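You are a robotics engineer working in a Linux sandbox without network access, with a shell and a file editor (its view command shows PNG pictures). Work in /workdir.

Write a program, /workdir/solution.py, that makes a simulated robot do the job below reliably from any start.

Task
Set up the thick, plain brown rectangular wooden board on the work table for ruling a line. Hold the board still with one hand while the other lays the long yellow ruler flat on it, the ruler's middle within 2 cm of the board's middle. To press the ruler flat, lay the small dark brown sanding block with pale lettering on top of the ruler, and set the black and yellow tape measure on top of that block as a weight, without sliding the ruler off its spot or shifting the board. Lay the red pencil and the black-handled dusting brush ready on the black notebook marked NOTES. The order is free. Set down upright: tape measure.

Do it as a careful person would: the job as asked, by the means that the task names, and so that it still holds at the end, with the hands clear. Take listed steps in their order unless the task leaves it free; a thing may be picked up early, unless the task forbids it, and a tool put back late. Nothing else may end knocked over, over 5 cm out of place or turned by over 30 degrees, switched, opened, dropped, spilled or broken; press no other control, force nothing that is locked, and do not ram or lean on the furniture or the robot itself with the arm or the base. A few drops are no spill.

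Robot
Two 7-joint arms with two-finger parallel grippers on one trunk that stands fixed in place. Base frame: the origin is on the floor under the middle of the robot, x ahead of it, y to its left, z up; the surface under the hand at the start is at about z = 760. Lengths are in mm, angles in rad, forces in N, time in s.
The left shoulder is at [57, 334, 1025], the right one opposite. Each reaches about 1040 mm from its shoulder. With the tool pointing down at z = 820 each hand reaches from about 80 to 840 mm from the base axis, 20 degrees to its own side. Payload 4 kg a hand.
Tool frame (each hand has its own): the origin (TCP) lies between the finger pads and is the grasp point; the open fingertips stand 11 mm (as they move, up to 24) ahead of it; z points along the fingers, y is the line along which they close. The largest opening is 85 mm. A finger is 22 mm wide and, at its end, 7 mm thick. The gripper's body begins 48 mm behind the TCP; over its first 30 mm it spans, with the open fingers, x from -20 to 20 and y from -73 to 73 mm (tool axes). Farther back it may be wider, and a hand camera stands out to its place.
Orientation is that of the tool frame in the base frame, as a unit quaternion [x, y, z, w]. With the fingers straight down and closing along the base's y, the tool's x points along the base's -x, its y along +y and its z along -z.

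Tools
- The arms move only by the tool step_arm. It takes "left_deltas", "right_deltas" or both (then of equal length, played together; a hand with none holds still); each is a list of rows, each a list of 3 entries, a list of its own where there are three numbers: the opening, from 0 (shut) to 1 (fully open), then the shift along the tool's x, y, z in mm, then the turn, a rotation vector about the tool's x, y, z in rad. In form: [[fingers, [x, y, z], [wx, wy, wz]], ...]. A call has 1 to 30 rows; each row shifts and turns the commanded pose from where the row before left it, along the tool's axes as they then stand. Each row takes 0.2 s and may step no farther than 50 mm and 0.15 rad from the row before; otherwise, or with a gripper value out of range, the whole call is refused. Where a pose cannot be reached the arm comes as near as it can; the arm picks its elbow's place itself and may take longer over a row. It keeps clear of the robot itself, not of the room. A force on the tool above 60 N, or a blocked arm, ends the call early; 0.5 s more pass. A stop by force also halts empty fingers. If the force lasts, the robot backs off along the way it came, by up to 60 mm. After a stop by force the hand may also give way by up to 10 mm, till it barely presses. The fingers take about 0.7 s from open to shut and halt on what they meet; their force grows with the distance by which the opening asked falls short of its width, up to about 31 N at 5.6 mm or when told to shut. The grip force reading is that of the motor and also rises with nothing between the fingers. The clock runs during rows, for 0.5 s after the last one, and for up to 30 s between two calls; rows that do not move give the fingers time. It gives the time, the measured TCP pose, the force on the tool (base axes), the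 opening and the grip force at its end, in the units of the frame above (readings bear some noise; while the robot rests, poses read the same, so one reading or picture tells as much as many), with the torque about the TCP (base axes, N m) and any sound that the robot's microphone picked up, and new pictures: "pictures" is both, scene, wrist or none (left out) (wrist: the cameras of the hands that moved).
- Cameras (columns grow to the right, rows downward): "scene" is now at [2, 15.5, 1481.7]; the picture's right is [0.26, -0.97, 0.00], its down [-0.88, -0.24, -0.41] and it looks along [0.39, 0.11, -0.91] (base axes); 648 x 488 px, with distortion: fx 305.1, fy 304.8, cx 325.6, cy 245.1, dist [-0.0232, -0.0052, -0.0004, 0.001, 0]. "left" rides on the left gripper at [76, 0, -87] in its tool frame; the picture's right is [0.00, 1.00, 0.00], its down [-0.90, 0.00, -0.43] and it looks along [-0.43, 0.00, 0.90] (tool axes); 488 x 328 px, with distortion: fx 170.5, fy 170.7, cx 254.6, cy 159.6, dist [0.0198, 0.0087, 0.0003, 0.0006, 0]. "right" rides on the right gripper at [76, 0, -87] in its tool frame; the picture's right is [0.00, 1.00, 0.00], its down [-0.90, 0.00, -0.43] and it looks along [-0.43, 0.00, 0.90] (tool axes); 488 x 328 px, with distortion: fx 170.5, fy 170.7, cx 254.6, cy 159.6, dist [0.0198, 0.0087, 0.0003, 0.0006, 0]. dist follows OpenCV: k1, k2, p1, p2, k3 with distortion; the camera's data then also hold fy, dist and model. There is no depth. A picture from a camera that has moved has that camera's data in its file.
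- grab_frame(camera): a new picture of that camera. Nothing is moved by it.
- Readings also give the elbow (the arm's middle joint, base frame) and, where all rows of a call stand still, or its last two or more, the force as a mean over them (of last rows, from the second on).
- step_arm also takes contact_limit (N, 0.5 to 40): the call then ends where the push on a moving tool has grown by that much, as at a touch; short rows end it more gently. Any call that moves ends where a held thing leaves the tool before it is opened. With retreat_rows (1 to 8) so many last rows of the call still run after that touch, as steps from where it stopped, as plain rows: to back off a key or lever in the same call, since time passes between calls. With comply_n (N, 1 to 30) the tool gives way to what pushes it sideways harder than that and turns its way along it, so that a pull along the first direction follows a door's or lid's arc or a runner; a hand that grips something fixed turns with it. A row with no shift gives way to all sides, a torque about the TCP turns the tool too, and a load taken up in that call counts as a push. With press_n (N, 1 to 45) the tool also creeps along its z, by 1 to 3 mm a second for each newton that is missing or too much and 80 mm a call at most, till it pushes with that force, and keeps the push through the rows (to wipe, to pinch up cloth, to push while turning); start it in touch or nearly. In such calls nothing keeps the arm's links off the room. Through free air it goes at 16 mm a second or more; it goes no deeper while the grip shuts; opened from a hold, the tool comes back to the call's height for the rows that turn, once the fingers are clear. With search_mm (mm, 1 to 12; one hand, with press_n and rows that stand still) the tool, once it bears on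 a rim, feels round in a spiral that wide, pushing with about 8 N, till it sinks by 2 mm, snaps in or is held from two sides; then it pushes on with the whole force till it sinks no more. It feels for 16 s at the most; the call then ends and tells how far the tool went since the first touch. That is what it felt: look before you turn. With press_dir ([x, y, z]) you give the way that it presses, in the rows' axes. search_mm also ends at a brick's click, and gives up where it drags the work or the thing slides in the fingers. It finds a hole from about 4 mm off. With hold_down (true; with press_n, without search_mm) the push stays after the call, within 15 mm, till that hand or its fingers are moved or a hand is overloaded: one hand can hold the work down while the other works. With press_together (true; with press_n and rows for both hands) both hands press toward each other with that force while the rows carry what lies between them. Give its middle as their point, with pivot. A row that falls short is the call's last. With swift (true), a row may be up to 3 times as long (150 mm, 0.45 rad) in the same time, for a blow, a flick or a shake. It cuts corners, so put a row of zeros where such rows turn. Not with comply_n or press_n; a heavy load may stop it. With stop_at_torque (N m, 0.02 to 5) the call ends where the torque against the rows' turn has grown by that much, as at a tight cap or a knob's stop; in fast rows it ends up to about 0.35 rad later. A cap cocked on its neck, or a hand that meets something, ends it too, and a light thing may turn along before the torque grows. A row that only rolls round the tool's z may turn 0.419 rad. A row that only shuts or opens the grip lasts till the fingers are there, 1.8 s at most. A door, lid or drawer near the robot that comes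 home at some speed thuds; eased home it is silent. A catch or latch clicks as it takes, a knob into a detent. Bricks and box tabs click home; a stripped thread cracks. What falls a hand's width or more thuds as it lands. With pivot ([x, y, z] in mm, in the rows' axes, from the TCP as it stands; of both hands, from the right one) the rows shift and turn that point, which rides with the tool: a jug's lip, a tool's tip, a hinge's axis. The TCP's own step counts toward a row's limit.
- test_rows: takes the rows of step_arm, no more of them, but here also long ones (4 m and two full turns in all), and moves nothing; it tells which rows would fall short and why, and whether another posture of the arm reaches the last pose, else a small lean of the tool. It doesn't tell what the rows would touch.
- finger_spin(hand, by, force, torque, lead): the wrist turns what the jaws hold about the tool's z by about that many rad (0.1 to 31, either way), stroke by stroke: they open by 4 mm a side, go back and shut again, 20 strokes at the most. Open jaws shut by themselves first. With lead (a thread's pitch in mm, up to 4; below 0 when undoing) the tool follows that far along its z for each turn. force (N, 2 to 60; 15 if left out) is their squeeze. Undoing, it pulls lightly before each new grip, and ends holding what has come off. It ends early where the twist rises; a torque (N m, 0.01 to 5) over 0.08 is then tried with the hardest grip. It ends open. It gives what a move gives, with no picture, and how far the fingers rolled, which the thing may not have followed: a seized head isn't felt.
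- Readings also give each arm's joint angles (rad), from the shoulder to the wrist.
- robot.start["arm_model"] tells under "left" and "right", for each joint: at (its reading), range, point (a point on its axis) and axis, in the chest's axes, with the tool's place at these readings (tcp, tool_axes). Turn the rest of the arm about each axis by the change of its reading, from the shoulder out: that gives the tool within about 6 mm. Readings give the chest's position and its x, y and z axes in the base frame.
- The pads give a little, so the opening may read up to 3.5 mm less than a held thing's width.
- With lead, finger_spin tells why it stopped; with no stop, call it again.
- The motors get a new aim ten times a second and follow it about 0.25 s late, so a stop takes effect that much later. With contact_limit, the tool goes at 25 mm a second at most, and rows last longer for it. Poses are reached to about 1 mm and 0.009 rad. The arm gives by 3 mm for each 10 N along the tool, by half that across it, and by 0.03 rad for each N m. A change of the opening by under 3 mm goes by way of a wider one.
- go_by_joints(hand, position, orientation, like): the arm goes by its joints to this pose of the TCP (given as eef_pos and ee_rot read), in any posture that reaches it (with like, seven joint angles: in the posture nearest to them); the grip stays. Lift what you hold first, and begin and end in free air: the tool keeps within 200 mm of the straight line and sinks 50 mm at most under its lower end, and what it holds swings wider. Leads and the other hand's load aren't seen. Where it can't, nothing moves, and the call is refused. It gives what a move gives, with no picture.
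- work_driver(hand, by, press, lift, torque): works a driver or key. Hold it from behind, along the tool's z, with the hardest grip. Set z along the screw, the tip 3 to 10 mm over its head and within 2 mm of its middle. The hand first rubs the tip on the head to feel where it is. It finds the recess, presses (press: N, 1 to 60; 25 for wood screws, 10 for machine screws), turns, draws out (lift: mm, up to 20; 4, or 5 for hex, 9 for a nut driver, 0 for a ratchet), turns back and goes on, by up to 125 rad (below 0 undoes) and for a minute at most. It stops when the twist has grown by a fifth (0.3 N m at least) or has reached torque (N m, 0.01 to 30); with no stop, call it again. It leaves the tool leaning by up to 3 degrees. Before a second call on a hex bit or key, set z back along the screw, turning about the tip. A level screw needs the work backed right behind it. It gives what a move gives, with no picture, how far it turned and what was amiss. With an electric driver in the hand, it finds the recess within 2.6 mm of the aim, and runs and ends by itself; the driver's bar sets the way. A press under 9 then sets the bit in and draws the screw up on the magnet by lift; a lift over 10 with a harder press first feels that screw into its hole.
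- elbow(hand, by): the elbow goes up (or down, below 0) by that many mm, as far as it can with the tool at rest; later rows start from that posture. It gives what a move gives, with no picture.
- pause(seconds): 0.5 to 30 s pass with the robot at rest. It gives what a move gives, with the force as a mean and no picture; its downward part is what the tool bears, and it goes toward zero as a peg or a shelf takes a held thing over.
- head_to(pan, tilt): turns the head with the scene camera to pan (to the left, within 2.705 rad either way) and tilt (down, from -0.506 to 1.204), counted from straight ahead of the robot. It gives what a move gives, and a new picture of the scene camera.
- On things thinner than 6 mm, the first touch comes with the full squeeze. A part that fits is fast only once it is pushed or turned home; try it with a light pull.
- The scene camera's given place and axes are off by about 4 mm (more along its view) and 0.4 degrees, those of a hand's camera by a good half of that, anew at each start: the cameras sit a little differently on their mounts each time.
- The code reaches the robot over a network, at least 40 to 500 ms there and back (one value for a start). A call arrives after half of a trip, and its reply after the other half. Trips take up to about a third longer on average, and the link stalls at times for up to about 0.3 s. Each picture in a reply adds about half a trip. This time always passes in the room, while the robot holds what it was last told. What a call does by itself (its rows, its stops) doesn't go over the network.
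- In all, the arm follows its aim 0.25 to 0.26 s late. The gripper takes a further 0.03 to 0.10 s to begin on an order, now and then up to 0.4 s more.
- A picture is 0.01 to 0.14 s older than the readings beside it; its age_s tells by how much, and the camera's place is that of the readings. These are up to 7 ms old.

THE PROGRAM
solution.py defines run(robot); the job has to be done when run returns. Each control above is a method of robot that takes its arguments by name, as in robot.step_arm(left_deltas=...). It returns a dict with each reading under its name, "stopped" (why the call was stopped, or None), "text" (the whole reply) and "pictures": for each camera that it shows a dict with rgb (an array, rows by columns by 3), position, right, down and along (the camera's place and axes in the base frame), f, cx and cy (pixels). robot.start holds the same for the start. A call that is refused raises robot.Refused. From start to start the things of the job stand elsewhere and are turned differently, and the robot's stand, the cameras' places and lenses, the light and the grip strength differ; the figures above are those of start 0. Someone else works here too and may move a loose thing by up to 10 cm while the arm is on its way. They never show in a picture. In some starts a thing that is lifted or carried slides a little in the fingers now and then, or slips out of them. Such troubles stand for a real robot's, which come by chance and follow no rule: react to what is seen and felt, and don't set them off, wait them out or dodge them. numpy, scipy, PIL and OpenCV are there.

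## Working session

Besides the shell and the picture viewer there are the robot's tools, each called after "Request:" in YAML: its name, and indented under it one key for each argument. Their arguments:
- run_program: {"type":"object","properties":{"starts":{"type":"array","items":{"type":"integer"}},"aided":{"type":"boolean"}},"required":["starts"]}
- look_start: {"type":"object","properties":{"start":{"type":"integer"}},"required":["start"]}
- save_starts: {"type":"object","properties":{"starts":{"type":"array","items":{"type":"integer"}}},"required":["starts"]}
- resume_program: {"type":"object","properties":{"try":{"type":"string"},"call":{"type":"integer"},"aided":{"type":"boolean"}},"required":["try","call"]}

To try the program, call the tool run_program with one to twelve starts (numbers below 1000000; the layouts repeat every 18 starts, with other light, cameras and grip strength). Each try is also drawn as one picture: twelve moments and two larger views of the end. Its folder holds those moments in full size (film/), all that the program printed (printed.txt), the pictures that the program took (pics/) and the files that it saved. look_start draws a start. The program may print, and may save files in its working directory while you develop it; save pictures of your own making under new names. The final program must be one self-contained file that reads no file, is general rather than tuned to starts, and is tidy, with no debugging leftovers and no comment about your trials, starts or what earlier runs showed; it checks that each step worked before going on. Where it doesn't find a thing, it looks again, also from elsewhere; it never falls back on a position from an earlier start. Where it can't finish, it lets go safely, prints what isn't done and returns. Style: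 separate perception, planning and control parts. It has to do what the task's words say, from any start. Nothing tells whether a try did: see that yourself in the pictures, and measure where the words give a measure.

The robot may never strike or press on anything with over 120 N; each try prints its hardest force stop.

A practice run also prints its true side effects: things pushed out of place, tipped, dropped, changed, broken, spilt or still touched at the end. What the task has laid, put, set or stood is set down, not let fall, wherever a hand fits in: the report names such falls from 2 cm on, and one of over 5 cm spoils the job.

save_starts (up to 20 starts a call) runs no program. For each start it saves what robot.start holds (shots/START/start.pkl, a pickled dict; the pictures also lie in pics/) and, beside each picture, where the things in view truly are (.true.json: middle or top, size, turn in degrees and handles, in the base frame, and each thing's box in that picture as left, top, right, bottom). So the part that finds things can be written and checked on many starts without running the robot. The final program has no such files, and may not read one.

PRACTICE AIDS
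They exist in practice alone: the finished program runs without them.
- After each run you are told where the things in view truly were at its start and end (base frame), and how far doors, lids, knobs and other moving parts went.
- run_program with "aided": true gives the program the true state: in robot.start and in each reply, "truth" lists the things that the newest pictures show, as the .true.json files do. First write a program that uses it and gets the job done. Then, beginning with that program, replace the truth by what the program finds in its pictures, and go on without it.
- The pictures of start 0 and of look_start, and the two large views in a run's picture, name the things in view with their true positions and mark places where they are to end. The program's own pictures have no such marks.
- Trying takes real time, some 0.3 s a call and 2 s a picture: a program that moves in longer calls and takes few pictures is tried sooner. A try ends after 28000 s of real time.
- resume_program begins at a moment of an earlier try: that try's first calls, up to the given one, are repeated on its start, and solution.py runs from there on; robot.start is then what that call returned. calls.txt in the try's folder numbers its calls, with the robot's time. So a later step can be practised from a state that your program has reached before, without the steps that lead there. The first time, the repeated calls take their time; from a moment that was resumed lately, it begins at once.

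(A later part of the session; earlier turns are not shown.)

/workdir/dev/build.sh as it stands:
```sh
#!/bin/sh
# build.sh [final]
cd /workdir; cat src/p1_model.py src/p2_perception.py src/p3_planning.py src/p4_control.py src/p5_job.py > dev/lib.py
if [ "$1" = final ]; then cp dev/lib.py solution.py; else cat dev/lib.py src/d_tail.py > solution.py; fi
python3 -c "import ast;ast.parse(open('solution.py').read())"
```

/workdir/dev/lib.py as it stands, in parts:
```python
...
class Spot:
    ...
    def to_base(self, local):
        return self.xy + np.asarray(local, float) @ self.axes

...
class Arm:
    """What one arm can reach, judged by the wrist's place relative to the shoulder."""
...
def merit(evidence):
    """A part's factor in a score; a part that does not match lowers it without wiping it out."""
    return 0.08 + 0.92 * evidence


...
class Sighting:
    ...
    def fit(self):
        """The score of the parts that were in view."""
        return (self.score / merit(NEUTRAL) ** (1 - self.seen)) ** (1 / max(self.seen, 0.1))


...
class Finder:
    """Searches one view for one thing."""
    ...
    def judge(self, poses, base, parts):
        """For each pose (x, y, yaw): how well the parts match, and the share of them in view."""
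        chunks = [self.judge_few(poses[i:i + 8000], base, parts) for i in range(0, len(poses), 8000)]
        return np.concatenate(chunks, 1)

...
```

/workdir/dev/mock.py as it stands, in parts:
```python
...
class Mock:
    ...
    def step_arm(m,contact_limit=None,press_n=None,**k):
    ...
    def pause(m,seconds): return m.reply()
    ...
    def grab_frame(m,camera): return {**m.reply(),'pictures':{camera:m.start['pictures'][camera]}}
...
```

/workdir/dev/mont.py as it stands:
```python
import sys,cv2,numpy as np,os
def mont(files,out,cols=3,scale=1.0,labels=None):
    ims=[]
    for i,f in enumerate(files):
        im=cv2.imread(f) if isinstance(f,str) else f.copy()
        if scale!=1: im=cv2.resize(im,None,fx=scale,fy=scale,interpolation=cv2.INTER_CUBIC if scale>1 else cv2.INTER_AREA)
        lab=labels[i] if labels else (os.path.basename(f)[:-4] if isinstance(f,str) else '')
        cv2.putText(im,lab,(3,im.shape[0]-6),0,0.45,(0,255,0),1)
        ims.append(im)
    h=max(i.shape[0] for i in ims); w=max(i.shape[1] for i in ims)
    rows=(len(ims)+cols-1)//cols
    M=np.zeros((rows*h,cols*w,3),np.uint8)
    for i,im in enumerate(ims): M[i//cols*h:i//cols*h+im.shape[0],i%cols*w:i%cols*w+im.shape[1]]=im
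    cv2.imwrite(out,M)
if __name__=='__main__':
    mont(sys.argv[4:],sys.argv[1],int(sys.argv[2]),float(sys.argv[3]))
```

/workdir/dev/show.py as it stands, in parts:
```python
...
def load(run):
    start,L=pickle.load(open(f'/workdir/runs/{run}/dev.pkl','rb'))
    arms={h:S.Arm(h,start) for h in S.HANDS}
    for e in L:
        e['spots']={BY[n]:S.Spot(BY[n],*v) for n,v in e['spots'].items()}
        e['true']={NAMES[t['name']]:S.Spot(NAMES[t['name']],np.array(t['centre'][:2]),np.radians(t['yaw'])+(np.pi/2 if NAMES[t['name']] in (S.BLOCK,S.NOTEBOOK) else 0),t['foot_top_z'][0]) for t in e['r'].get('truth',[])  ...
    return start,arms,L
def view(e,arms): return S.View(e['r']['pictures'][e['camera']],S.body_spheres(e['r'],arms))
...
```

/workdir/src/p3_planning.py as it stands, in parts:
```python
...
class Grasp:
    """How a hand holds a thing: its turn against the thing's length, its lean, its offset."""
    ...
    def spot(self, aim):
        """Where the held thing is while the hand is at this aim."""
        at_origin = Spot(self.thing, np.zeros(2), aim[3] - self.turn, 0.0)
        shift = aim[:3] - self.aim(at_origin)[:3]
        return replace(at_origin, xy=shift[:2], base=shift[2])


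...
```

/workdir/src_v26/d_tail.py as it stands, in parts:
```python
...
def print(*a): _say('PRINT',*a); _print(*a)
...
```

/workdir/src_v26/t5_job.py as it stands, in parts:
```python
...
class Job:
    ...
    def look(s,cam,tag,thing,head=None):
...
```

View /workdir/view/a.png

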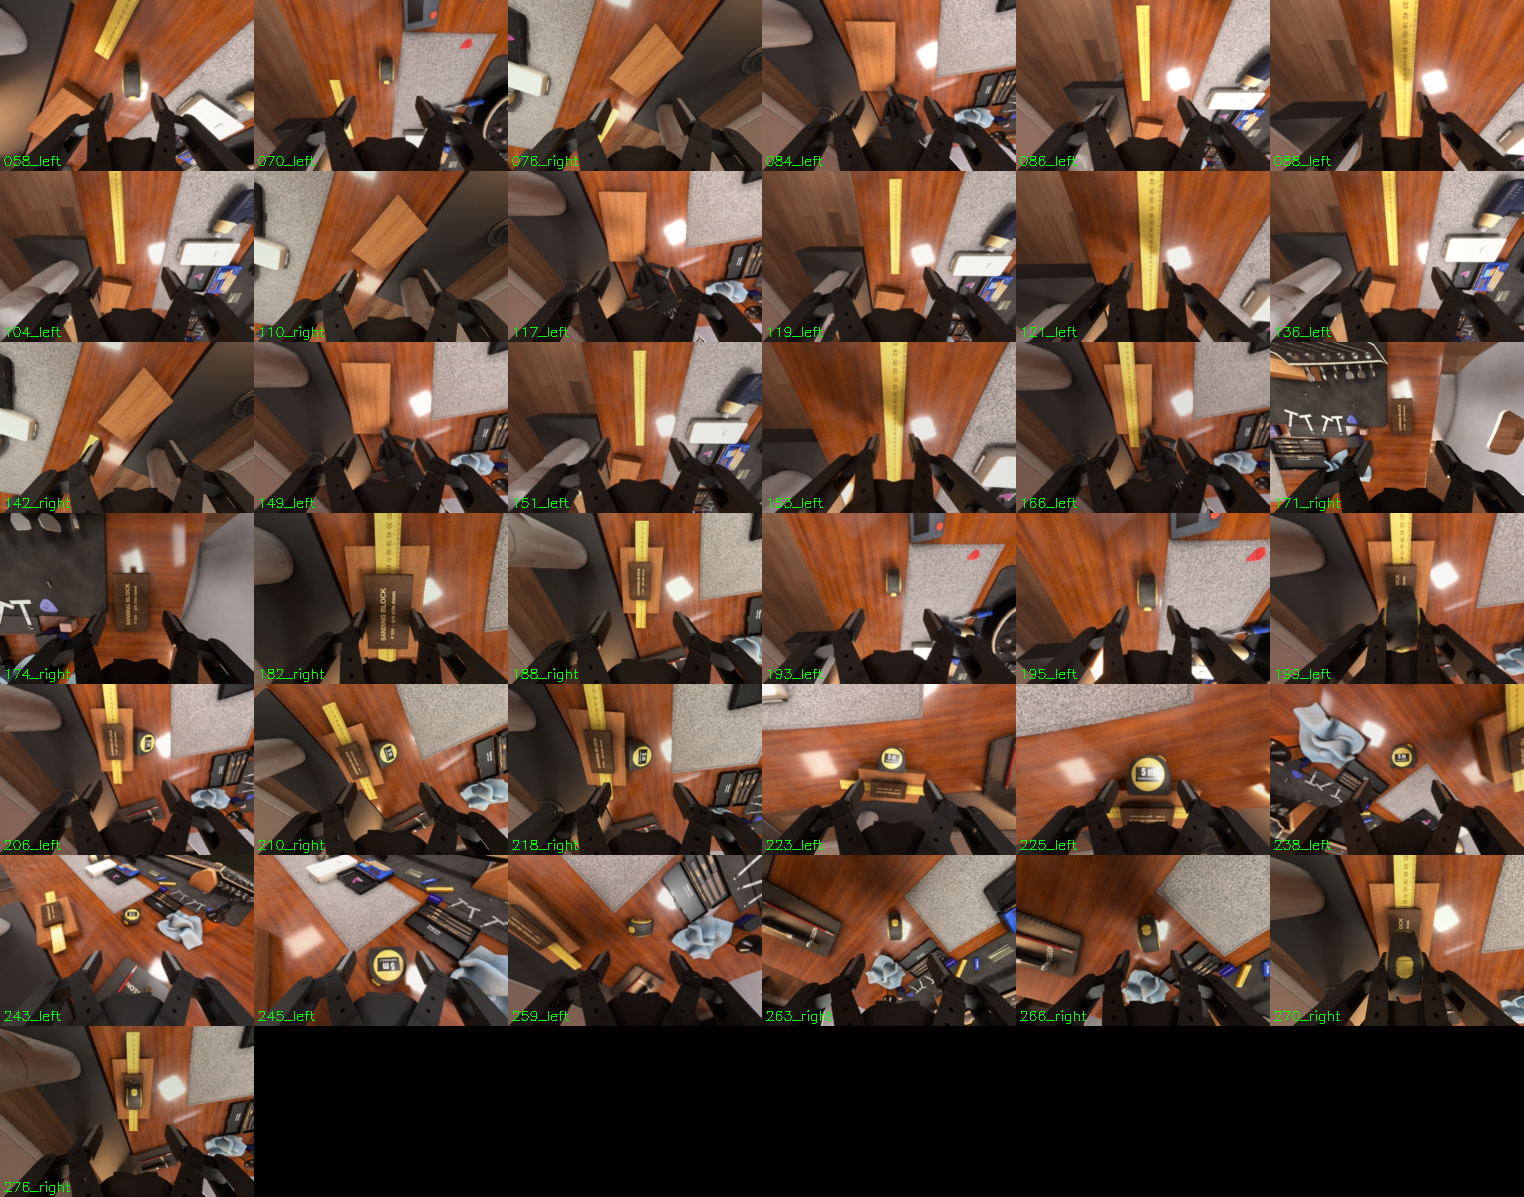

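View /workdir/view/b.png

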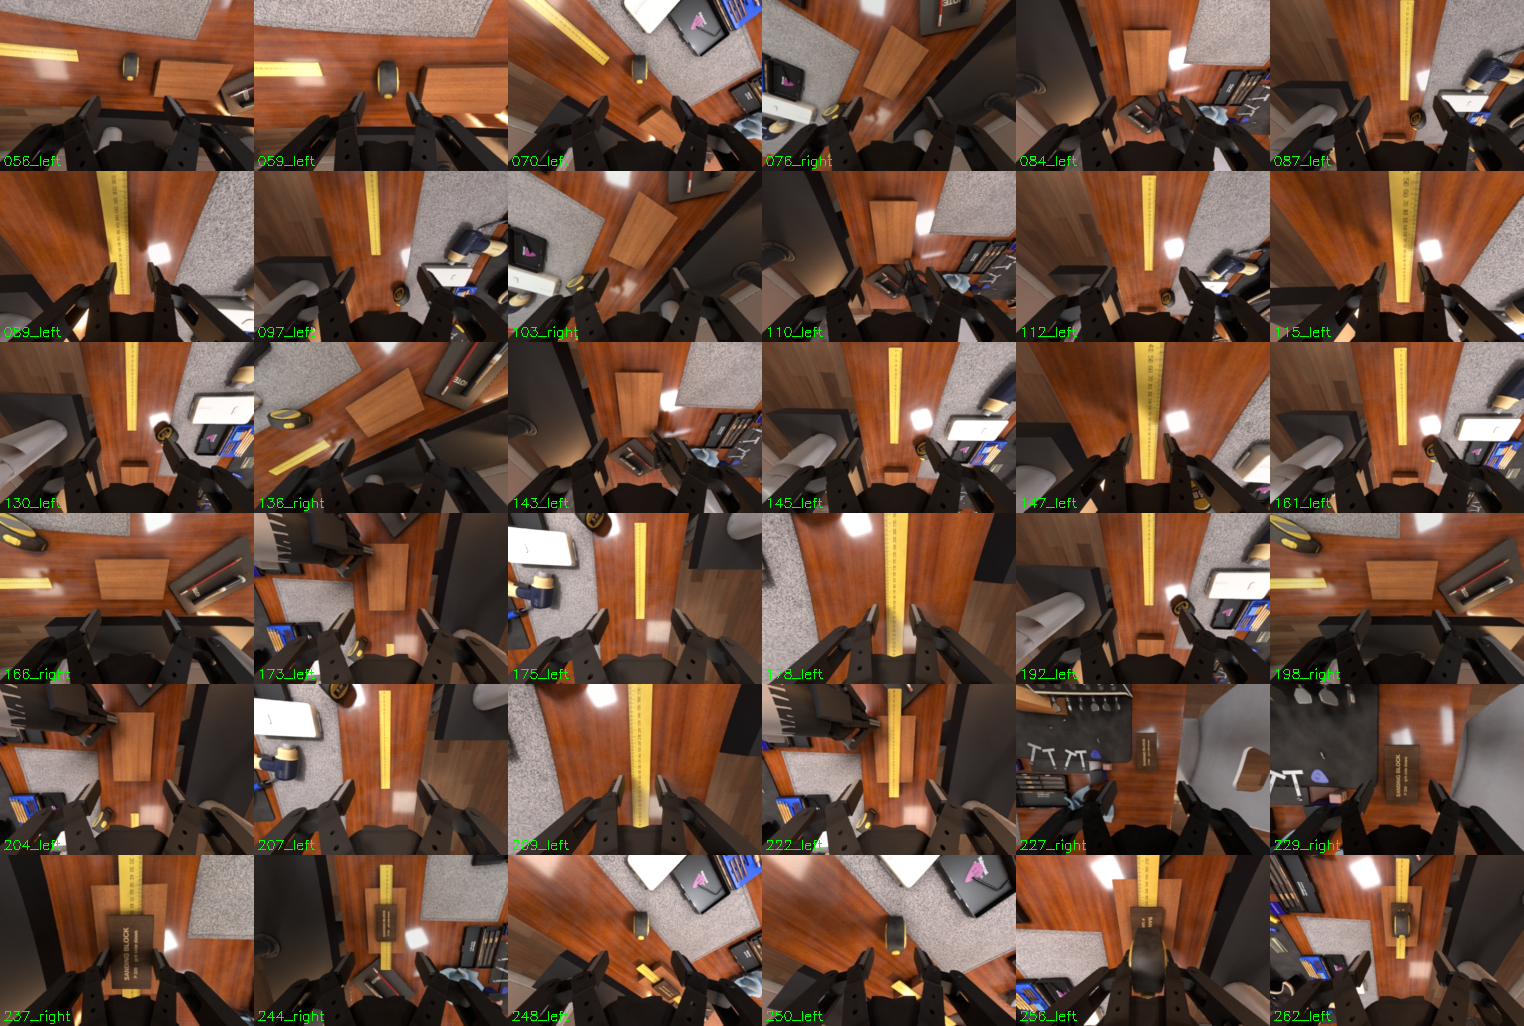

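```bash
cd /workdir && sed -n 165,190p runs/043_start1025/calls.txt; ls runs/043_start1025/film; cat runs/043_start1025/pics/199_left.json; echo; cat runs/043_start1025/pics/195_left.json; python3 - <<'E'
import sys,glob,os
sys.path[:0]=['dev']
from mont import mont
mont([f'runs/043_start1025/pics/{n}.png' for n in ('188_right','195_left','199_left','206_left')],'view/a.png',2,1.6)
E
```

```text
165 383.0 s step_arm
166 383.3 s grab_frame
167 385.9 s step_arm
168 390.1 s step_arm
169 391.3 s step_arm
170 392.9 s step_arm
171 394.6 s step_arm
172 394.9 s grab_frame
173 401.6 s step_arm
174 406.6 s step_arm
175 406.9 s grab_frame
176 411.1 s step_arm
177 413.4 s step_arm
178 418.4 s step_arm
179 423.8 s step_arm
180 425.4 s step_arm
181 425.7 s test_rows
182 427.9 s step_arm
183 428.2 s grab_frame
184 436.3 s step_arm
185 436.6 s test_rows
186 440.2 s step_arm
187 440.6 s grab_frame
188 444.9 s step_arm
189 445.2 s grab_frame
190 450.4 s step_arm
00_0s.png
01_25s.png
02_50s.png
03_90s.png
04_124s.png
05_160s.png
06_206s.png
07_259s.png
08_326s.png
09_428s.png
10_532s.png
11_568s.png
{"position": [278.5, 269.7, 967.7], "right": [0.9711, -0.2383, -0.0049], "down": [-0.2125, -0.8746, 0.4359], "along": [-0.1082, -0.4222, -0.9], "f": 170.5, "cx": 254.6, "cy": 159.6, "fy": 170.7, "dist": [0.0198, 0.0087, 0.0003, 0.0006, 0], "model": "radial", "age_s": 0.041}
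{"position": [438.8, 840.0, 965.5], "right": [0.9997, -0.0228, -0.0031], "down": [-0.0192, -0.9002, 0.4351], "along": [-0.0127, -0.435, -0.9004], "f": 170.5, "cx": 254.6, "cy": 159.6, "fy": 170.7, "dist": [0.0198, 0.0087, 0.0003, 0.0006, 0], "model": "radial", "age_s": 0.052}
```

View /workdir/view/a.png

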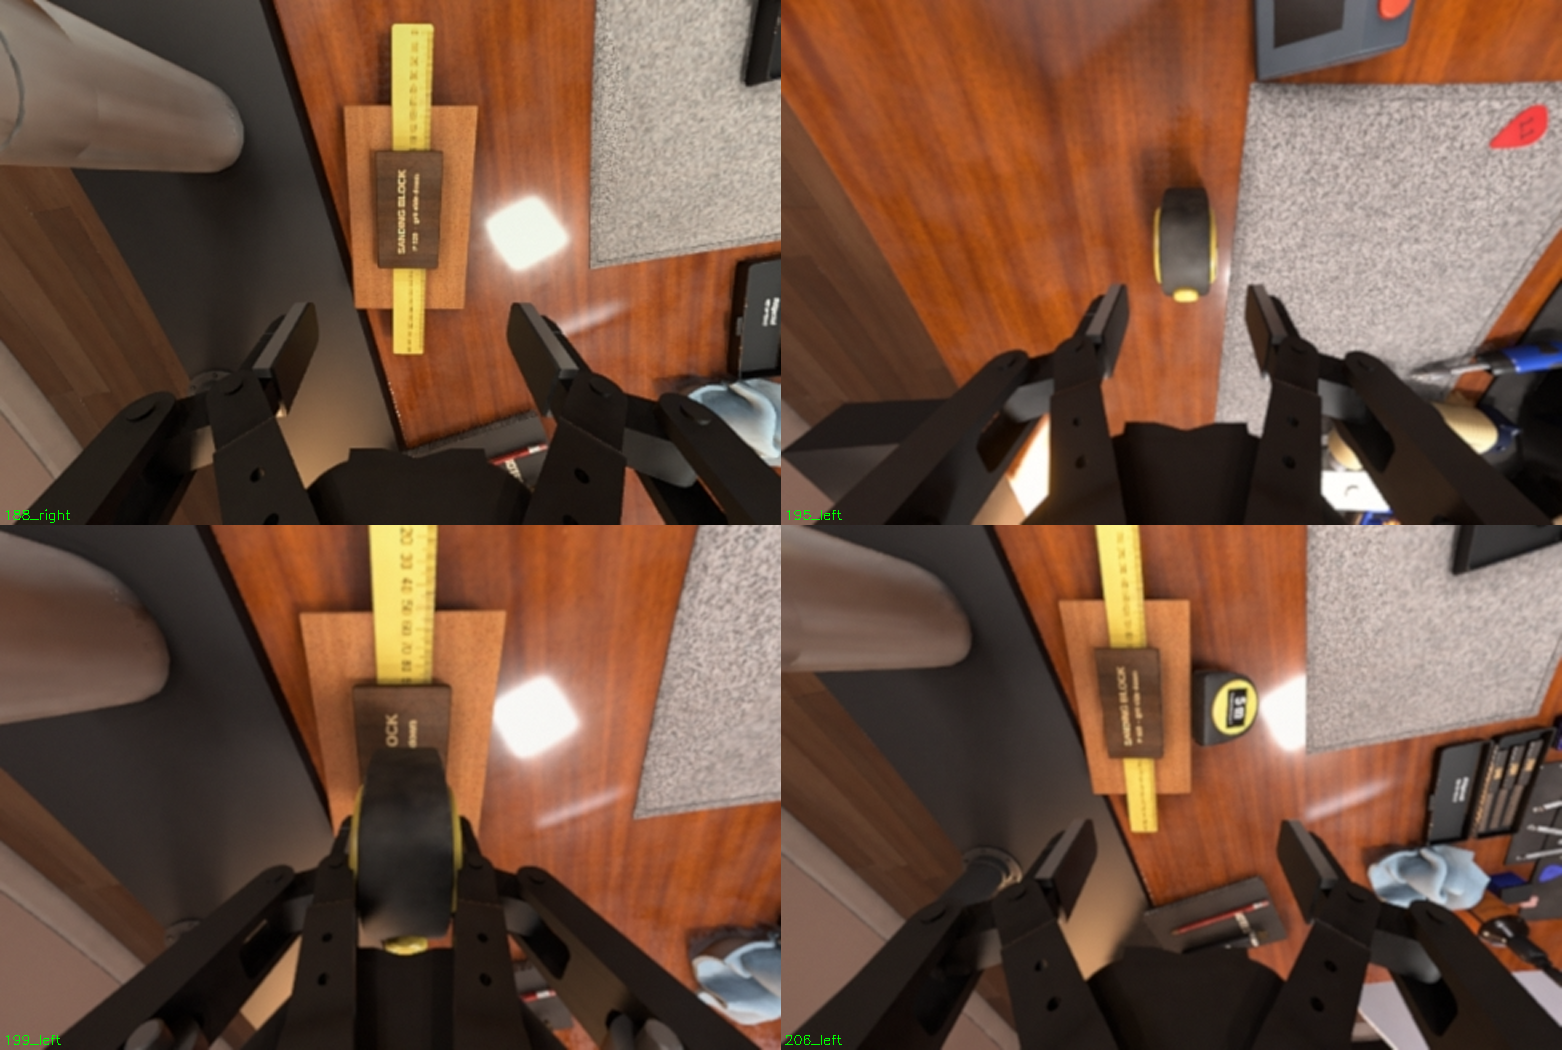

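```bash
cd /workdir && paste <(grep grab_frame runs/043_start1025/calls.txt) <(ls runs/043_start1025/pics | grep png | grep -v '^000' ) | sed -n 28,42p; head -3 runs/043_start1025/calls.txt; sed -n 150,182p runs/043_start1025/calls.txt;  ls runs/043_start1025/pics | head -12; cat src/x_slip.py
```

```text
141 323.8 s grab_frame	166_left.png
143 326.1 s grab_frame	171_right.png
150 345.4 s grab_frame	174_right.png
156 356.5 s grab_frame	182_right.png
160 365.8 s grab_frame	188_right.png
162 369.3 s grab_frame	193_left.png
166 383.3 s grab_frame	195_left.png
172 394.9 s grab_frame	199_left.png
175 406.9 s grab_frame	206_left.png
183 428.2 s grab_frame	210_right.png
187 440.6 s grab_frame	218_right.png
189 445.2 s grab_frame	223_left.png
201 472.8 s grab_frame	225_left.png
205 484.8 s grab_frame	238_left.png
207 488.7 s grab_frame	243_left.png
1 4.1 s step_arm
2 8.1 s step_arm
3 11.9 s step_arm
150 345.4 s grab_frame
151 347.3 s step_arm
152 351.5 s step_arm
153 352.8 s step_arm
154 354.4 s step_arm
155 356.2 s step_arm
156 356.5 s grab_frame
157 362.9 s step_arm
158 363.2 s test_rows
159 365.5 s step_arm
160 365.8 s grab_frame
161 369.0 s step_arm
162 369.3 s grab_frame
163 374.4 s step_arm
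164 376.3 s step_arm
165 383.0 s step_arm
166 383.3 s grab_frame
167 385.9 s step_arm
168 390.1 s step_arm
169 391.3 s step_arm
170 392.9 s step_arm
171 394.6 s step_arm
172 394.9 s grab_frame
173 401.6 s step_arm
174 406.6 s step_arm
175 406.9 s grab_frame
176 411.1 s step_arm
177 413.4 s step_arm
178 418.4 s step_arm
179 423.8 s step_arm
180 425.4 s step_arm
181 425.7 s test_rows
182 427.9 s step_arm
000_left.json
000_left.png
000_right.json
000_right.png
000_scene.json
000_scene.png
005_scene.json
005_scene.png
006_scene.json
006_scene.png
010_right.json
010_right.png

# ---- practice only: imitates a low-hanging or lost tape measure at the board's edge ----
GOES_ON.pop(PENCIL); GOES_ON.pop(BRUSH)
_carry=Job.carry
def _test_carry(self,target):
    g,rig=self.grasp,self.rig
    if g.thing is not TAPE or target.base==TABLE_Z or _ST.get('tested'): return _carry(self,target)
    _ST['tested']=True; hand=g.hand; board=self.scene.spots[BOARD]
    rng=np.random.default_rng(int(abs(self.robot.start['left_eef_pos'][0]*100+self.robot.start['right_eef_pos'][1]*10)))
    way=LowPath(self.planner,g,rig.aims[hand],target).waypoints()
    if rng.random()<HANG_SHARE:
        h=rng.uniform(42,48); z=rig.aims[hand][2]
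        rig.set_fingers(hand,50); rig.follow(hand,[shifted(rig.aims[hand],h*UP)],CAREFUL); w=rig.set_fingers(hand,0)
        print(f'TEST hang {h:.0f} width {w}')
        way=[np.array([*a[:2],max(a[2],z+h+3),*a[3:]]) for a in way]
        rig.follow(hand,way,CAREFUL); self.require_grip(); return
    aims=rig.steps(hand,way,CAREFUL); at=rng.uniform(-25,35)
    k=int(np.argmin([abs(board.level_distance(g.spot(a).xy)-at) for a in aims[:-1]]))
    cut=max(0,k-20)
    if cut: rig.play(hand,aims[:cut])
    part=aims[cut:k+2]; rows=rig.rows(hand,part)
    for r in rows[k+1-cut:]: r[0]=37/85
    print(f'TEST drop at {board.level_distance(g.spot(aims[k]).xy):.0f} from the edge, height {g.spot(aims[k]).base-TABLE_Z:.0f}')
    rig.call('step_arm',**{f'{hand}_deltas':rows}); rig.aims[hand]=rig.measured(hand)
    rig.openings[hand]=37; rig.set_fingers(hand,0); self.require_grip()
    rig.follow(hand,aims[k+2:] or aims[-1:],CAREFUL); self.require_grip()
Job.carry=_test_carry
```

```bash
cd /workdir && cat > solution.py <<'E'
import numpy as np
def show(tag,r):
    print(tag,r['clock'],r['left_eef_pos'],r['left_width'],r['left_contact_force'],r['left_torque'],r.get('stopped'),r.get('sound'))
    for t in r.get('truth',[]):
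        if t['name'] in ('tape measure','sanding block'): print('   ',t['name'],t['centre'],t['yaw'],t['tilt'],t['foot_top_z'])
def run(robot):
    show('start',robot.start); print(robot.start['text'][:600])
    show('pic',robot.grab_frame(camera='left'))
    z=[0,0,0]
    show('open',robot.step_arm(left_deltas=[[48/85,z,z]],pictures='wrist'))
    show('up',robot.step_arm(left_deltas=[[48/85,[0,0,-13],z],[48/85,[0,0,-26],z],[48/85,[0,0,-16],z]],pictures='wrist'))
    show('up2',robot.step_arm(left_deltas=[[1,[0,0,-20],z],[1,[0,0,-30],z]],pictures='wrist'))
E
```

```text
(no output)
```

Request:
resume_program:
  try: "043_start1025"
  call: 168
  aided: true

```text
start 1025: the program crashed; ended at 391 s after 1 calls; force stops 0; side effects: tape measure is still touched; picture: runs/044_start1025/film.png
truly, at the start (base frame, mm): ruler middle [259.0, 567.0, 761.0], turned -90.0 degrees; mahogany blank middle [258.0, 194.0, 775.0], turned 77.0 degrees; sanding block middle [785.0, -330.0, 766.0], turned -86.0 degrees; tape measure middle [347.0, 408.0, 793.0], turned -54.0 degrees; pencil middle [245.0, 39.0, 764.0], turned -170.0 degrees; notebook middle [274.0, -187.0, 766.0], turned -80.0 degrees; dusting brush middle [647.0, 107.0, 771.0], turned -15.0 degrees; oil spray button middle [660.0, -200.0, 877.0], slid to -0.0 (shut 0.0, open 5.0); microfibre cloth middle [591.0, -144.0, 778.0], its own corners [[521.0, -85.0, 793.0], [537.0, -217.0, 763.0], [678.0, -159.0, 777.0], [642.0, -93.0, 786.0]], 43% lying open; fretboard oil bottle middle [660.0, -200.0, 813.0], turned 175.0 degrees; parts box lid middle [710.0, -188.0, 783.0], turned -84.0 degrees; file case lid middle [621.0, -12.0, 763.0], turned to 180.0 degrees (shut 0.0, open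 180.0); small parts box middle [710.0, -188.0, 770.0], turned -84.0 degrees; nut file middle [664.0, -17.0, 766.0], turned -89.0 degrees; file case middle [679.0, -12.0, 766.0], turned -90.0 degrees; nut file middle [679.0, -15.0, 766.0], turned -90.0 degrees
truly, at the end (base frame, mm): ruler middle [258.0, 195.0, 791.0], turned -103.0 degrees; mahogany blank middle [258.0, 194.0, 775.0], turned 77.0 degrees; sanding block middle [258.0, 200.0, 799.0], turned -13.0 degrees; tape measure middle [260.0, 198.0, 840.0], turned -104.0 degrees; pencil middle [283.0, -159.0, 777.0], turned -168.0 degrees; notebook middle [274.0, -187.0, 766.0], turned -80.0 degrees; dusting brush middle [281.0, -219.0, 784.0], turned 11.0 degrees; wrench case lid middle [620.0, 307.0, 765.0], turned to 180.0 degrees (shut 0.0, open 180.0); guitar pick middle [619.0, 313.0, 764.0], turned -85.0 degrees; long hex key middle [635.0, 283.0, 766.0], turned -67.0 degrees; sanitiser lid middle [604.0, 424.0, 781.0], turned to -0.0 degrees (shut 0.0, open 100.0); file case lid middle [621.0, -12.0, 763.0], turned to 180.0 degrees (shut 0.0, open 180.0); long hex bit middle [675.0, 280.0, 783.0], turned -90.0 degrees; grey table runner middle [587.0, 470.0, 761.0], turned -93.0 degrees; long hex bit middle [683.0, 280.0, 783.0], turned -90.0 degrees; sanitiser start button middle [632.0, 426.0, 787.0], slid to -0.0 (shut 0.0, open 1.0)
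truly, parts that move: oil spray button slides from 0 (shut) to 5 (open) mm: -0 at the start, -0 to -0 on the way, -0 at the end; file case lid turns from 0 (shut) to 180 (open) degrees: 180 at the start, 180 to 180 on the way, 180 at the end; sanitiser lid turns from 0 (shut) to 100 (open) degrees: -0 at the start, -0 to -0 on the way, -0 at the end; winder chuck turns from 0 (shut) to 360 (open) degrees: -0 at the start, -0 to -0 on the way, -0 at the end; sanitiser start button slides from 0 (shut) to 1 (open) mm: -0 at the start, -0 to -0 on the way, -0 at the end; wrench case lid turns from 0 (shut) to 180 (open) degrees: 180 at the start, 180 to 180 on the way, 180 at the end; winder trigger slides from 0 (shut) to 4 (open) mm: -0 at the start, -0 to -0 on the way, -0 at the end; capo lever turns from 0 (shut) to 30 (open) degrees: -0 at the start, -0 to -0 on the way, -0 at the end
start 390.1 [259.7, 197.3, 842.2] 31.8 [0.3, -0.1, -2.4] [0.0, 0.0, 0.01] stopped in row 17 (left hand): the force on the tool changed by as much as was asked; the commanded pose now lies on the row's line, as far along as the tool got None
    sanding block [258.0, 200.0, 799.0] -13.0 0 [793.0, 806.0]
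    tape measure [260.0, 198.0, 840.0] -104.0 0 [806.0, 873.0]
clock: 390.1
left_eef_pos: [259.7, 197.3, 842.2]
left_ee_rot: [0.787, 0.617, 0.001, 0.001]
left_contact_force: [0.3, -0.1, -2.4]
left_torque: [0.0, 0.0, 0.01]
left_width: 31.8
left_grasp_force: 25.2
left_joint angles: [1.183, 0.276, 0.731, 2.463, -0.389, 0.499, -1.456]
left_elbow: [112.6, 224.5, 1426.2]
right_eef_pos: [280.9, -667.6, 1047.7]
right_ee_rot: [0.879, -0.476, -0.002, 0.0]
right_contact_force: [0.7, -0.8, -0.5]
right_torque: [0.02, 0.01, 0.02]
right_width: 85.1
right_grasp_force: 0.1
right_joint angles: [-1.801, 0.874, -1.775, 1.55, 0.866, 1.744, -0.88]
right_elbow: [-25.4, -637.4, 
Traceback (most recent call last):
  File "solution.py", line 8, in run
    show('pic',robot.grab_frame(camera='left'))
    ~~~~^^^^^^^^^^^^^^^^^^^^^^^^^^^^^^^^^^^^^^^
  File "solution.py", line 3, in show
    print(tag,r['clock'],r['left_eef_pos'],r['left_width'],r['left_contact_force'],r['left_torque'],r.get('stopped'),r.get('sound'))
              ~^^^^^^^^^
KeyError: 'clock'
```

```bash
cd /workdir && cp final_v26.py solution.py && ls runs | tail -2
```

```text
043_start1029
044_start1025
```

```bash
cd /workdir && md5sum solution.py final_v26.py && cat > probe1.py <<'E'
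import numpy as np
def show(tag,r):
    print(tag,*[r.get(k) for k in ('clock','left_eef_pos','left_width','left_contact_force','left_torque','stopped','sound')])
    for t in r.get('truth',[]):
        if t['name'] in ('tape measure','sanding block'): print('   ',t['name'],t['centre'],t['yaw'],t['tilt'],t['foot_top_z'])
def run(robot):
    show('start',robot.start)
    show('pic',robot.grab_frame(camera='left'))
    show('pause',robot.pause(seconds=1))
    show('pic',robot.grab_frame(camera='left'))
E
cp probe1.py solution.py
```

```text
fcfc995aaba743ae7068c96dfff07da0  solution.py
fcfc995aaba743ae7068c96dfff07da0  final_v26.py
```

Request:
resume_program:
  try: "043_start1025"
  call: 170
  aided: true

```text
start 1025: the program ran to its end; ended at 396 s after 3 calls; force stops 0; side effects: tape measure tipped; picture: runs/045_start1025/film.png
truly, at the start (base frame, mm): ruler middle [259.0, 567.0, 761.0], turned -90.0 degrees; mahogany blank middle [258.0, 194.0, 775.0], turned 77.0 degrees; sanding block middle [785.0, -330.0, 766.0], turned -86.0 degrees; tape measure middle [347.0, 408.0, 793.0], turned -54.0 degrees; pencil middle [245.0, 39.0, 764.0], turned -170.0 degrees; notebook middle [274.0, -187.0, 766.0], turned -80.0 degrees; dusting brush middle [647.0, 107.0, 771.0], turned -15.0 degrees; oil spray button middle [660.0, -200.0, 877.0], slid to -0.0 (shut 0.0, open 5.0); microfibre cloth middle [591.0, -144.0, 778.0], its own corners [[521.0, -85.0, 793.0], [537.0, -217.0, 763.0], [678.0, -159.0, 777.0], [642.0, -93.0, 786.0]], 43% lying open; fretboard oil bottle middle [660.0, -200.0, 813.0], turned 175.0 degrees; parts box lid middle [710.0, -188.0, 783.0], turned -84.0 degrees; file case lid middle [621.0, -12.0,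 763.0], turned to 180.0 degrees (shut 0.0, open 180.0); small parts box middle [710.0, -188.0, 770.0], turned -84.0 degrees; nut file middle [664.0, -17.0, 766.0], turned -89.0 degrees; file case middle [679.0, -12.0, 766.0], turned -90.0 degrees; nut file middle [679.0, -15.0, 766.0], turned -90.0 degrees
truly, at the end (base frame, mm): ruler middle [258.0, 195.0, 791.0], turned -103.0 degrees; mahogany blank middle [258.0, 194.0, 775.0], turned 77.0 degrees; sanding block middle [260.0, 200.0, 799.0], turned -13.0 degrees; tape measure middle [353.0, 176.0, 789.0], turned -103.0 degrees; pencil middle [283.0, -159.0, 777.0], turned -168.0 degrees; notebook middle [274.0, -187.0, 766.0], turned -80.0 degrees; dusting brush middle [281.0, -219.0, 784.0], turned 11.0 degrees; wrench case lid middle [620.0, 307.0, 765.0], turned to 180.0 degrees (shut 0.0, open 180.0); long hex key middle [635.0, 283.0, 766.0], turned -67.0 degrees; file case lid middle [621.0, -12.0, 763.0], turned to 180.0 degrees (shut 0.0, open 180.0); sanitiser lid middle [604.0, 424.0, 781.0], turned to -0.0 degrees (shut 0.0, open 100.0); sanitiser box middle [607.0, 424.0, 765.0], turned -90.0 degrees; nut file middle [664.0, -17.0, 766.0], turned -89.0 degrees; grey table runner middle [587.0, 470.0, 761.0], turned -93.0 degrees; nut file middle [679.0, -15.0, 766.0], turned -90.0 degrees
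truly, parts that move: oil spray button slides from 0 (shut) to 5 (open) mm: -0 at the start, -0 to -0 on the way, -0 at the end; file case lid turns from 0 (shut) to 180 (open) degrees: 180 at the start, 180 to 180 on the way, 180 at the end; wrench case lid turns from 0 (shut) to 180 (open) degrees: 180 at the start, 180 to 180 on the way, 180 at the end; sanitiser lid turns from 0 (shut) to 100 (open) degrees: -0 at the start, -0 to -0 on the way, -0 at the end
start 392.9 [292.0, 176.5, 896.8] 47.4 [0.5, 0.0, 0.1] [-0.01, 0.02, 0.01] None None
    sanding block [260.0, 200.0, 800.0] -13.0 1 [793.0, 807.0]
    tape measure [351.0, 177.0, 794.0] -102.0 112 [767.0, 822.0]
pic None None None None None None None
    sanding block [260.0, 200.0, 799.0] -13.0 0 [793.0, 806.0]
    tape measure [353.0, 176.0, 789.0] -103.0 117 [760.0, 819.0]
pause 395.3 [292.0, 176.8, 896.6] 47.4 [0.1, -0.7, -0.1] [0.0, -0.01, 0.04] None None
    sanding block [260.0, 200.0, 799.0] -13.0 0 [793.0, 806.0]
    tape measure [353.0, 176.0, 789.0] -103.0 117 [760.0, 819.0]
pic None None None None None None None
    sanding block [260.0, 200.0, 799.0] -13.0 0 [793.0, 806.0]
    tape measure [353.0, 176.0, 789.0] -103.0 117 [760.0, 819.0]
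```

```bash
cd /workdir && cp final_v26.py solution.py && ls runs | tail -2
```

```text
044_start1025
045_start1025
```

```bash
cd /workdir && diff -r src src_v26 && echo same; cat > dev/ev_slide.py <<'E'
"""How far the held tape has slid: truth against what the hand's picture gives."""
import sys,glob,pickle,os; sys.path[:0]=['/workdir/dev']
import show, lib as S, numpy as np
from scipy.spatial.transform import Rotation as R
C='/workdir/dev/held_tape.pkl'
def cases():
    old=pickle.load(open(C,'rb')) if os.path.exists(C) else {}
    for f in sorted(glob.glob('/workdir/runs/*/dev.pkl')):
        run=f.split('/')[-2]
        if run in old: continue
        old[run]=[]
        try: start,L=pickle.load(open(f,'rb'))
        except Exception as e: continue
        for i,e in enumerate(L):
            h=e.get('held')
            if h and h['thing']=='tape measure' and e['camera']==h['hand'] and e['r'].get('truth'):
                old[run].append((i,{k:start[k] for k in ('arm_model','chest position','chest axes')},e))
    pickle.dump(old,open(C,'wb'))
    for run,cs in old.items():
        for i,start,e in cs:
            t=[t for t in e['r']['truth'] if t['name']=='tape measure']
            if not t or t[0]['tilt']>45: continue
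            h={k:v for k,v in e['held'].items() if k!='slid'}; g=S.Grasp(**{**h,'thing':S.TAPE}); r=e['r']; arms={x:S.Arm(x,start) for x in S.HANDS}
            axes=R.from_quat(r[g.hand+'_ee_rot']).as_matrix(); a,b,c=R.from_matrix(axes*[-1,1,-1]).as_euler('ZXY'); aim=np.array([*r[g.hand+'_eef_pos'],a,-c,b])
            s=g.spot(aim); d=np.array(t[0]['centre'])-[*s.xy,s.base+33.5]
            yield run,i,g,aim,show.view(e,arms),d,axes,r
if __name__=='__main__':
    for run,i,g,aim,v,d,axes,r in cases():
        if abs(d[2])>3: print(run,i,'turn',round(g.turn,1),'tilt',round(g.tilt,2),'slide in tool',(d@axes).round(1),'dz',d[2].round(1),'width',r[g.hand+'_width'])
E
dev/build.sh final; md5sum solution.py; python3 dev/ev_slide.py; cat dev/ev_near.py
```

```text
same
fcfc995aaba743ae7068c96dfff07da0  solution.py
016_start0 21 turn 0 tilt -0.16 slide in tool [ 1.9 -0.1  7.3] dz -6.9 width 32.3
016_start2 29 turn 0 tilt 0.0 slide in tool [ 4.6 -0.5  5. ] dz -5.0 width 32.1
016_start8 24 turn 0 tilt 0.0 slide in tool [ 1.2 -0.5  7.3] dz -7.3 width 32.1
017_start1 21 turn 0 tilt 0.0 slide in tool [3.7 0.1 6.7] dz -6.7 width 32.5
017_start3 33 turn 0 tilt 0.0 slide in tool [3.2 0.1 6.5] dz -6.5 width 31.8
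017_start4 27 turn 3.1 tilt 0.0 slide in tool [0.2 0.5 5.7] dz -5.7 width 32.2
017_start5 24 turn 3.1 tilt 0.0 slide in tool [-1.3 -0.1  4.6] dz -4.6 width 31.9
017_start6 20 turn 3.1 tilt 0.0 slide in tool [-3.   0.6  6.5] dz -6.5 width 32.0
017_start9 21 turn 3.1 tilt 0.0 slide in tool [-9.8 -0.1  6.2] dz -6.1 width 31.9
019_start10 20 turn 3.1 tilt 0.0 slide in tool [-3.4  0.   9.8] dz -9.8 width 31.8
019_start11 20 turn 3.1 tilt 0.0 slide in tool [-3.   0.1  6.8] dz -6.8 width 31.9
019_start3 23 turn 0 tilt 0.0 slide in tool [4.3 0.2 6. ] dz -6.0 width 32.0
019_start4 26 turn 3.1 tilt 0.0 slide in tool [-0.   0.4  4.6] dz -4.6 width 32.1
020_start15 39 turn 0 tilt 0.0 slide in tool [ 2.7 -0.3 21.7] dz -21.7 width 31.9
020_start17 42 turn 3.1 tilt 0.08 slide in tool [-9.6  0.   6.2] dz -5.4 width 32.1
021_start106 23 turn 3.1 tilt 0.0 slide in tool [-10.9  -0.5  25.9] dz -26.0 width 32.0
021_start108 36 turn 3.1 tilt 0.0 slide in tool [-3.8 -0.2  6.3] dz -6.3 width 32.1
021_start110 23 turn 0 tilt 0.0 slide in tool [ 2.1 -0.4  4.9] dz -4.9 width 32.0
021_start113 23 turn 3.1 tilt 0.0 slide in tool [-6.6 -0.3  6.4] dz -6.4 width 31.9
021_start114 27 turn 3.1 tilt 0.0 slide in tool [-2.   0.5  3.1] dz -3.1 width 32.3
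021_start121 20 turn 3.1 tilt 0.0 slide in tool [-7.4  0.3  6.9] dz -6.9 width 32.2
021_start122 23 turn 0 tilt 0.0 slide in tool [ 2.8 -0.8  4.9] dz -4.9 width 31.8
022_start15 32 turn 0 tilt 0.0 slide in tool [3.  0.2 6.2] dz -6.2 width 32.1
024_start12 52 turn 3.1 tilt 0.0 slide in tool [-6.7  0.   5. ] dz -5.0 width 32.1
025_start12 18 turn 3.1 tilt 0.0 slide in tool [-6.4 -0.   5. ] dz -5.0 width 31.9
026_start200 23 turn 0 tilt 0.0 slide in tool [ 5.3 -0.4  3.4] dz -3.4 width 31.5
026_start201 20 turn 0 tilt 0.0 slide in tool [ 4.  -0.6  5.4] dz -5.4 width 32.1
026_start203 23 turn 3.1 tilt 0.0 slide in tool [-7.9  0.5  3.8] dz -3.8 width 32.3
026_start204 23 turn 3.1 tilt 0.0 slide in tool [-4.4  0.1  5. ] dz -5.0 width 32.1
026_start205 28 turn 3.1 tilt 0.0 slide in tool [-20.1  -0.3  33.4] dz -33.5 width 32.5
026_start205 62 turn 0 tilt 0.0 slide in tool [0.8 0.  6.5] dz -6.5 width 32.0
026_start206 26 turn 0 tilt 0.0 slide in tool [2.7 0.1 6.7] dz -6.7 width 31.9
026_start207 60 turn 3.1 tilt 0.0 slide in tool [-6.2  0.3  6.7] dz -6.7 width 31.8
026_start208 25 turn 3.1 tilt 0.0 slide in tool [-19.6  -0.3  34.3] dz -34.4 width 31.9
032_start208 57 turn 0 tilt 0.0 slide in tool [-2.5 -0.5  3.9] dz -3.9 width 32.0
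032_start215 23 turn 3.1 tilt 0.08 slide in tool [ 0.2  0.3 -3.3] dz 3.3 width 33.2
032_start215 27 turn 0 tilt 0.0 slide in tool [-1.2 -0.1 26.8] dz -26.8 width 32.1
034_start1001 23 turn 3.1 tilt 0.16 slide in tool [-1.3  0.5 12.6] dz -12.2 width 32.0
035_start1006 17 turn 0 tilt 0.0 slide in tool [-2.5 -0.6 12.7] dz -12.7 width 32.3
038_start301 15 turn 3.1 tilt 0.0 slide in tool [-3.6 -0.2 39.1] dz -39.1 width 32.1
038_start306 25 turn 3.1 tilt 0.0 slide in tool [-4.2 -0.3 38.4] dz -38.4 width 31.9
038_start307 12 turn 0 tilt 0.0 slide in tool [-0.2  7.8 41.7] dz -41.7 width 34.3
"""ev_near.py part: the candidates of every recorded `nearby`, with the truth, for comparing rules."""
import sys,glob,re,os; sys.path[:0]=['/workdir/dev']
os.environ['OMP_NUM_THREADS']='1'
from show import *
cv2.setNumThreads(1)
part=int(sys.argv[1]); out=[]
SHORT={t.name[:6]:t for t in S.LOOKS}
for f in sorted(glob.glob('/workdir/runs/*/dev.pkl'))[::-1][part::2]:
    run=f.split('/')[-2]
    try: start,arms,L=load(run)
    except Exception as ex: print(run,ex); continue
    pic=None
    for line in open(f.replace('dev.pkl','log.txt')):
        m=re.search(r'\] pic (\d+) ',line)
        if m: pic=int(m.group(1)); v=None; continue
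        m=re.search(r'\]   near (.{5,6}?) \[',line)
        if not m or pic is None or pic>=len(L): continue
        thing=SHORT.get(m.group(1).strip()) or SHORT.get(m.group(1)); e=L[pic]
        if thing is None or thing not in e['spots'] or thing not in e['true']: continue
        if v is None:
            v=view(e,arms); sc=S.Scene(); sc.spots=dict(e['spots'])
        held=[sc.spots[BY[e['held']['thing']]]] if e['held'] else []
        old=sc.spots[thing]; fi=sc.finder(v,thing,old.base,held)
        same,adj=fi.check(old),fi.refine(old); found=sc.sightings(v,thing,old.xy,sc.NEARBY,held)
        def rec(s):
            inside=0 if s.spot.base==760 else min([u.level_distance(s.spot.xy) for u in sc.supports(thing) if u.top==s.spot.base],default=99)
            t=e['true'][thing]
            return dict(score=s.score,seen=s.seen,fit=s.fit,shift=s.spot.shift_from(old),base=s.spot.base,inside=float(inside),err=float(np.linalg.norm(s.spot.xy-t.xy)),dz=s.spot.base-t.base)
        out.append(dict(run=run,pic=pic,thing=thing.name,cam=e['camera'],held=bool(held),same=rec(same),adj=rec(adj),found=[rec(s) for s in found]))
        best=sc.nearby.__func__ and max(found,default=same,key=lambda s:s.score-s.spot.shift_from(old)/5000)
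        best=same if same.seen<0.78 and same.fit>min(best.fit,1)-0.06 else best
        if best.seen>0.45 and best.fit>0.76: sc.settle(best.spot)
    pickle.dump(out,open(f'/tmp/near{part}.pkl','wb'))
print('done',len(out))
```

```bash
cd /workdir && cat > /tmp/t.py <<'E'
import sys; sys.path[:0]=['/workdir/dev']
from ev_slide import *
import cv2
from mont import mont
from dataclasses import replace
ims=[];lab=[]
for run,i,g,aim,v,d,axes,r in cases():
    spot=g.spot(aim); f=S.Finder(v,S.TAPE)
    poses=np.column_stack([spot.to_base([(a,0) for a in range(-20,21,4)]),np.full(11,spot.yaw)])
    depths=np.arange(-4,56,4); out=[]
    for slack in (1.5,2.5):
        parts=f.look.parts(slack)
        J=np.array([f.judge(poses,spot.base-x,parts) for x in depths]); sc=J[:,0].max(1); fit=((J[:,0]/S.merit(S.NEUTRAL)**(1-J[:,1]))**(1/np.maximum(J[:,1],.1))).max(1)
        out.append(f'{depths[sc.argmax()]:3d} ({sc.max():.2f} at0 {sc[1:3].max():.2f}) fit {depths[fit.argmax()]:3d} ({fit.max():.2f})')
    print(f'{run:14s} {g.turn:.0f} true {-d[2]:5.1f} est',' | '.join(out))
    if -d[2]>12 or len(ims)<4:
        im=r['pictures'][g.hand]['rgb'][...,::-1].copy(); im[np.isnan(v.features[...,0])]//=2; ims.append(im[60:,130:380]); lab.append(f'{run} {-d[2]:.0f}')
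mont(ims,'/workdir/view/a.png',5,1.2,lab)
E
python3 /tmp/t.py | awk '$4>9 || NR%3==0'
```

```text
016_start8     0 true   7.3 est   0 (0.73 at0 0.73) fit   0 (1.03) |   0 (0.73 at0 0.73) fit   0 (1.03)
017_start4     3 true   5.7 est  -4 (0.80 at0 0.80) fit   4 (1.00) |  -4 (0.80 at0 0.80) fit   4 (1.00)
017_start9     3 true   6.1 est  -4 (0.80 at0 0.80) fit  -4 (1.01) |   0 (0.80 at0 0.80) fit  -4 (1.01)
019_start10    3 true   9.8 est   0 (0.80 at0 0.80) fit  16 (1.00) |   0 (0.80 at0 0.80) fit  16 (1.00)
019_start3     0 true   6.0 est   0 (0.80 at0 0.80) fit  -4 (1.06) |   0 (0.80 at0 0.80) fit  -4 (1.06)
020_start15    0 true  21.7 est   0 (0.86 at0 0.86) fit  -4 (1.02) |   0 (0.86 at0 0.86) fit  -4 (1.02)
020_start17    3 true   5.4 est  -4 (0.80 at0 0.80) fit   8 (1.00) |  -4 (0.80 at0 0.80) fit   8 (1.00)
021_start106   3 true  26.0 est  12 (0.79 at0 0.73) fit  28 (1.00) |  12 (0.79 at0 0.73) fit  28 (1.00)
021_start110   0 true   4.9 est   8 (0.72 at0 0.72) fit  -4 (1.01) |   8 (0.72 at0 0.72) fit  -4 (1.01)
021_start116   0 true   2.3 est   0 (0.73 at0 0.73) fit  -4 (1.04) |   0 (0.73 at0 0.73) fit  -4 (1.07)
022_start15    0 true   6.2 est  -4 (0.73 at0 0.73) fit  -4 (1.04) |  -4 (0.73 at0 0.73) fit  -4 (1.04)
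026_start200   0 true   3.4 est   4 (0.71 at0 0.71) fit   0 (0.99) |   4 (0.71 at0 0.71) fit   0 (0.99)
026_start204   3 true   5.0 est  -4 (0.80 at0 0.80) fit   0 (1.01) |  -4 (0.80 at0 0.80) fit   0 (1.01)
026_start205   3 true  33.5 est  40 (0.82 at0 0.71) fit  40 (1.01) |  12 (0.79 at0 0.71) fit  36 (1.00)
026_start206   0 true   6.7 est   0 (0.73 at0 0.73) fit  -4 (1.04) |   0 (0.73 at0 0.73) fit  -4 (1.04)
026_start208   3 true  34.4 est  40 (0.78 at0 0.66) fit  40 (0.99) |  40 (0.78 at0 0.66) fit  40 (0.99)
028_start202   3 true  -0.1 est   0 (0.80 at0 0.80) fit   0 (1.03) |   0 (0.80 at0 0.80) fit   0 (1.03)
032_start202   3 true  -0.0 est   0 (0.80 at0 0.80) fit  -4 (1.03) |   0 (0.80 at0 0.80) fit  -4 (1.03)
032_start209   3 true   0.7 est  -4 (0.80 at0 0.80) fit  -4 (1.03) |   0 (0.80 at0 0.80) fit  -4 (1.03)
032_start212   0 true   1.3 est   0 (0.64 at0 0.64) fit  12 (0.98) |   0 (0.64 at0 0.64) fit  12 (0.98)
032_start215   3 true  -3.3 est  -4 (0.80 at0 0.80) fit   0 (1.03) |  -4 (0.80 at0 0.80) fit  -4 (1.03)
032_start215   0 true  26.8 est   8 (0.81 at0 0.77) fit  20 (1.00) |  12 (0.82 at0 0.77) fit  20 (1.00)
034_start1001  3 true  12.2 est   0 (0.80 at0 0.80) fit  12 (1.00) |   0 (0.80 at0 0.80) fit  12 (1.00)
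034_start1002  3 true   1.2 est  -4 (0.80 at0 0.80) fit  -4 (1.00) |  -4 (0.80 at0 0.80) fit  -4 (1.00)
035_start1006  0 true  12.7 est  24 (0.78 at0 0.75) fit  -4 (1.00) |  24 (0.78 at0 0.75) fit  -4 (1.00)
038_start301   3 true  39.1 est  32 (0.80 at0 0.70) fit   0 (1.01) |  32 (0.80 at0 0.70) fit  -4 (0.99)
038_start302   0 true  -2.5 est   4 (0.64 at0 0.64) fit  -4 (1.04) |   8 (0.64 at0 0.64) fit  -4 (1.04)
038_start306   3 true  38.4 est  36 (0.80 at0 0.70) fit  -4 (1.01) |  36 (0.80 at0 0.70) fit  -4 (1.01)
038_start307   0 true  41.7 est  32 (0.86 at0 0.63) fit  36 (0.98) |  32 (0.86 at0 0.67) fit  36 (0.98)
```

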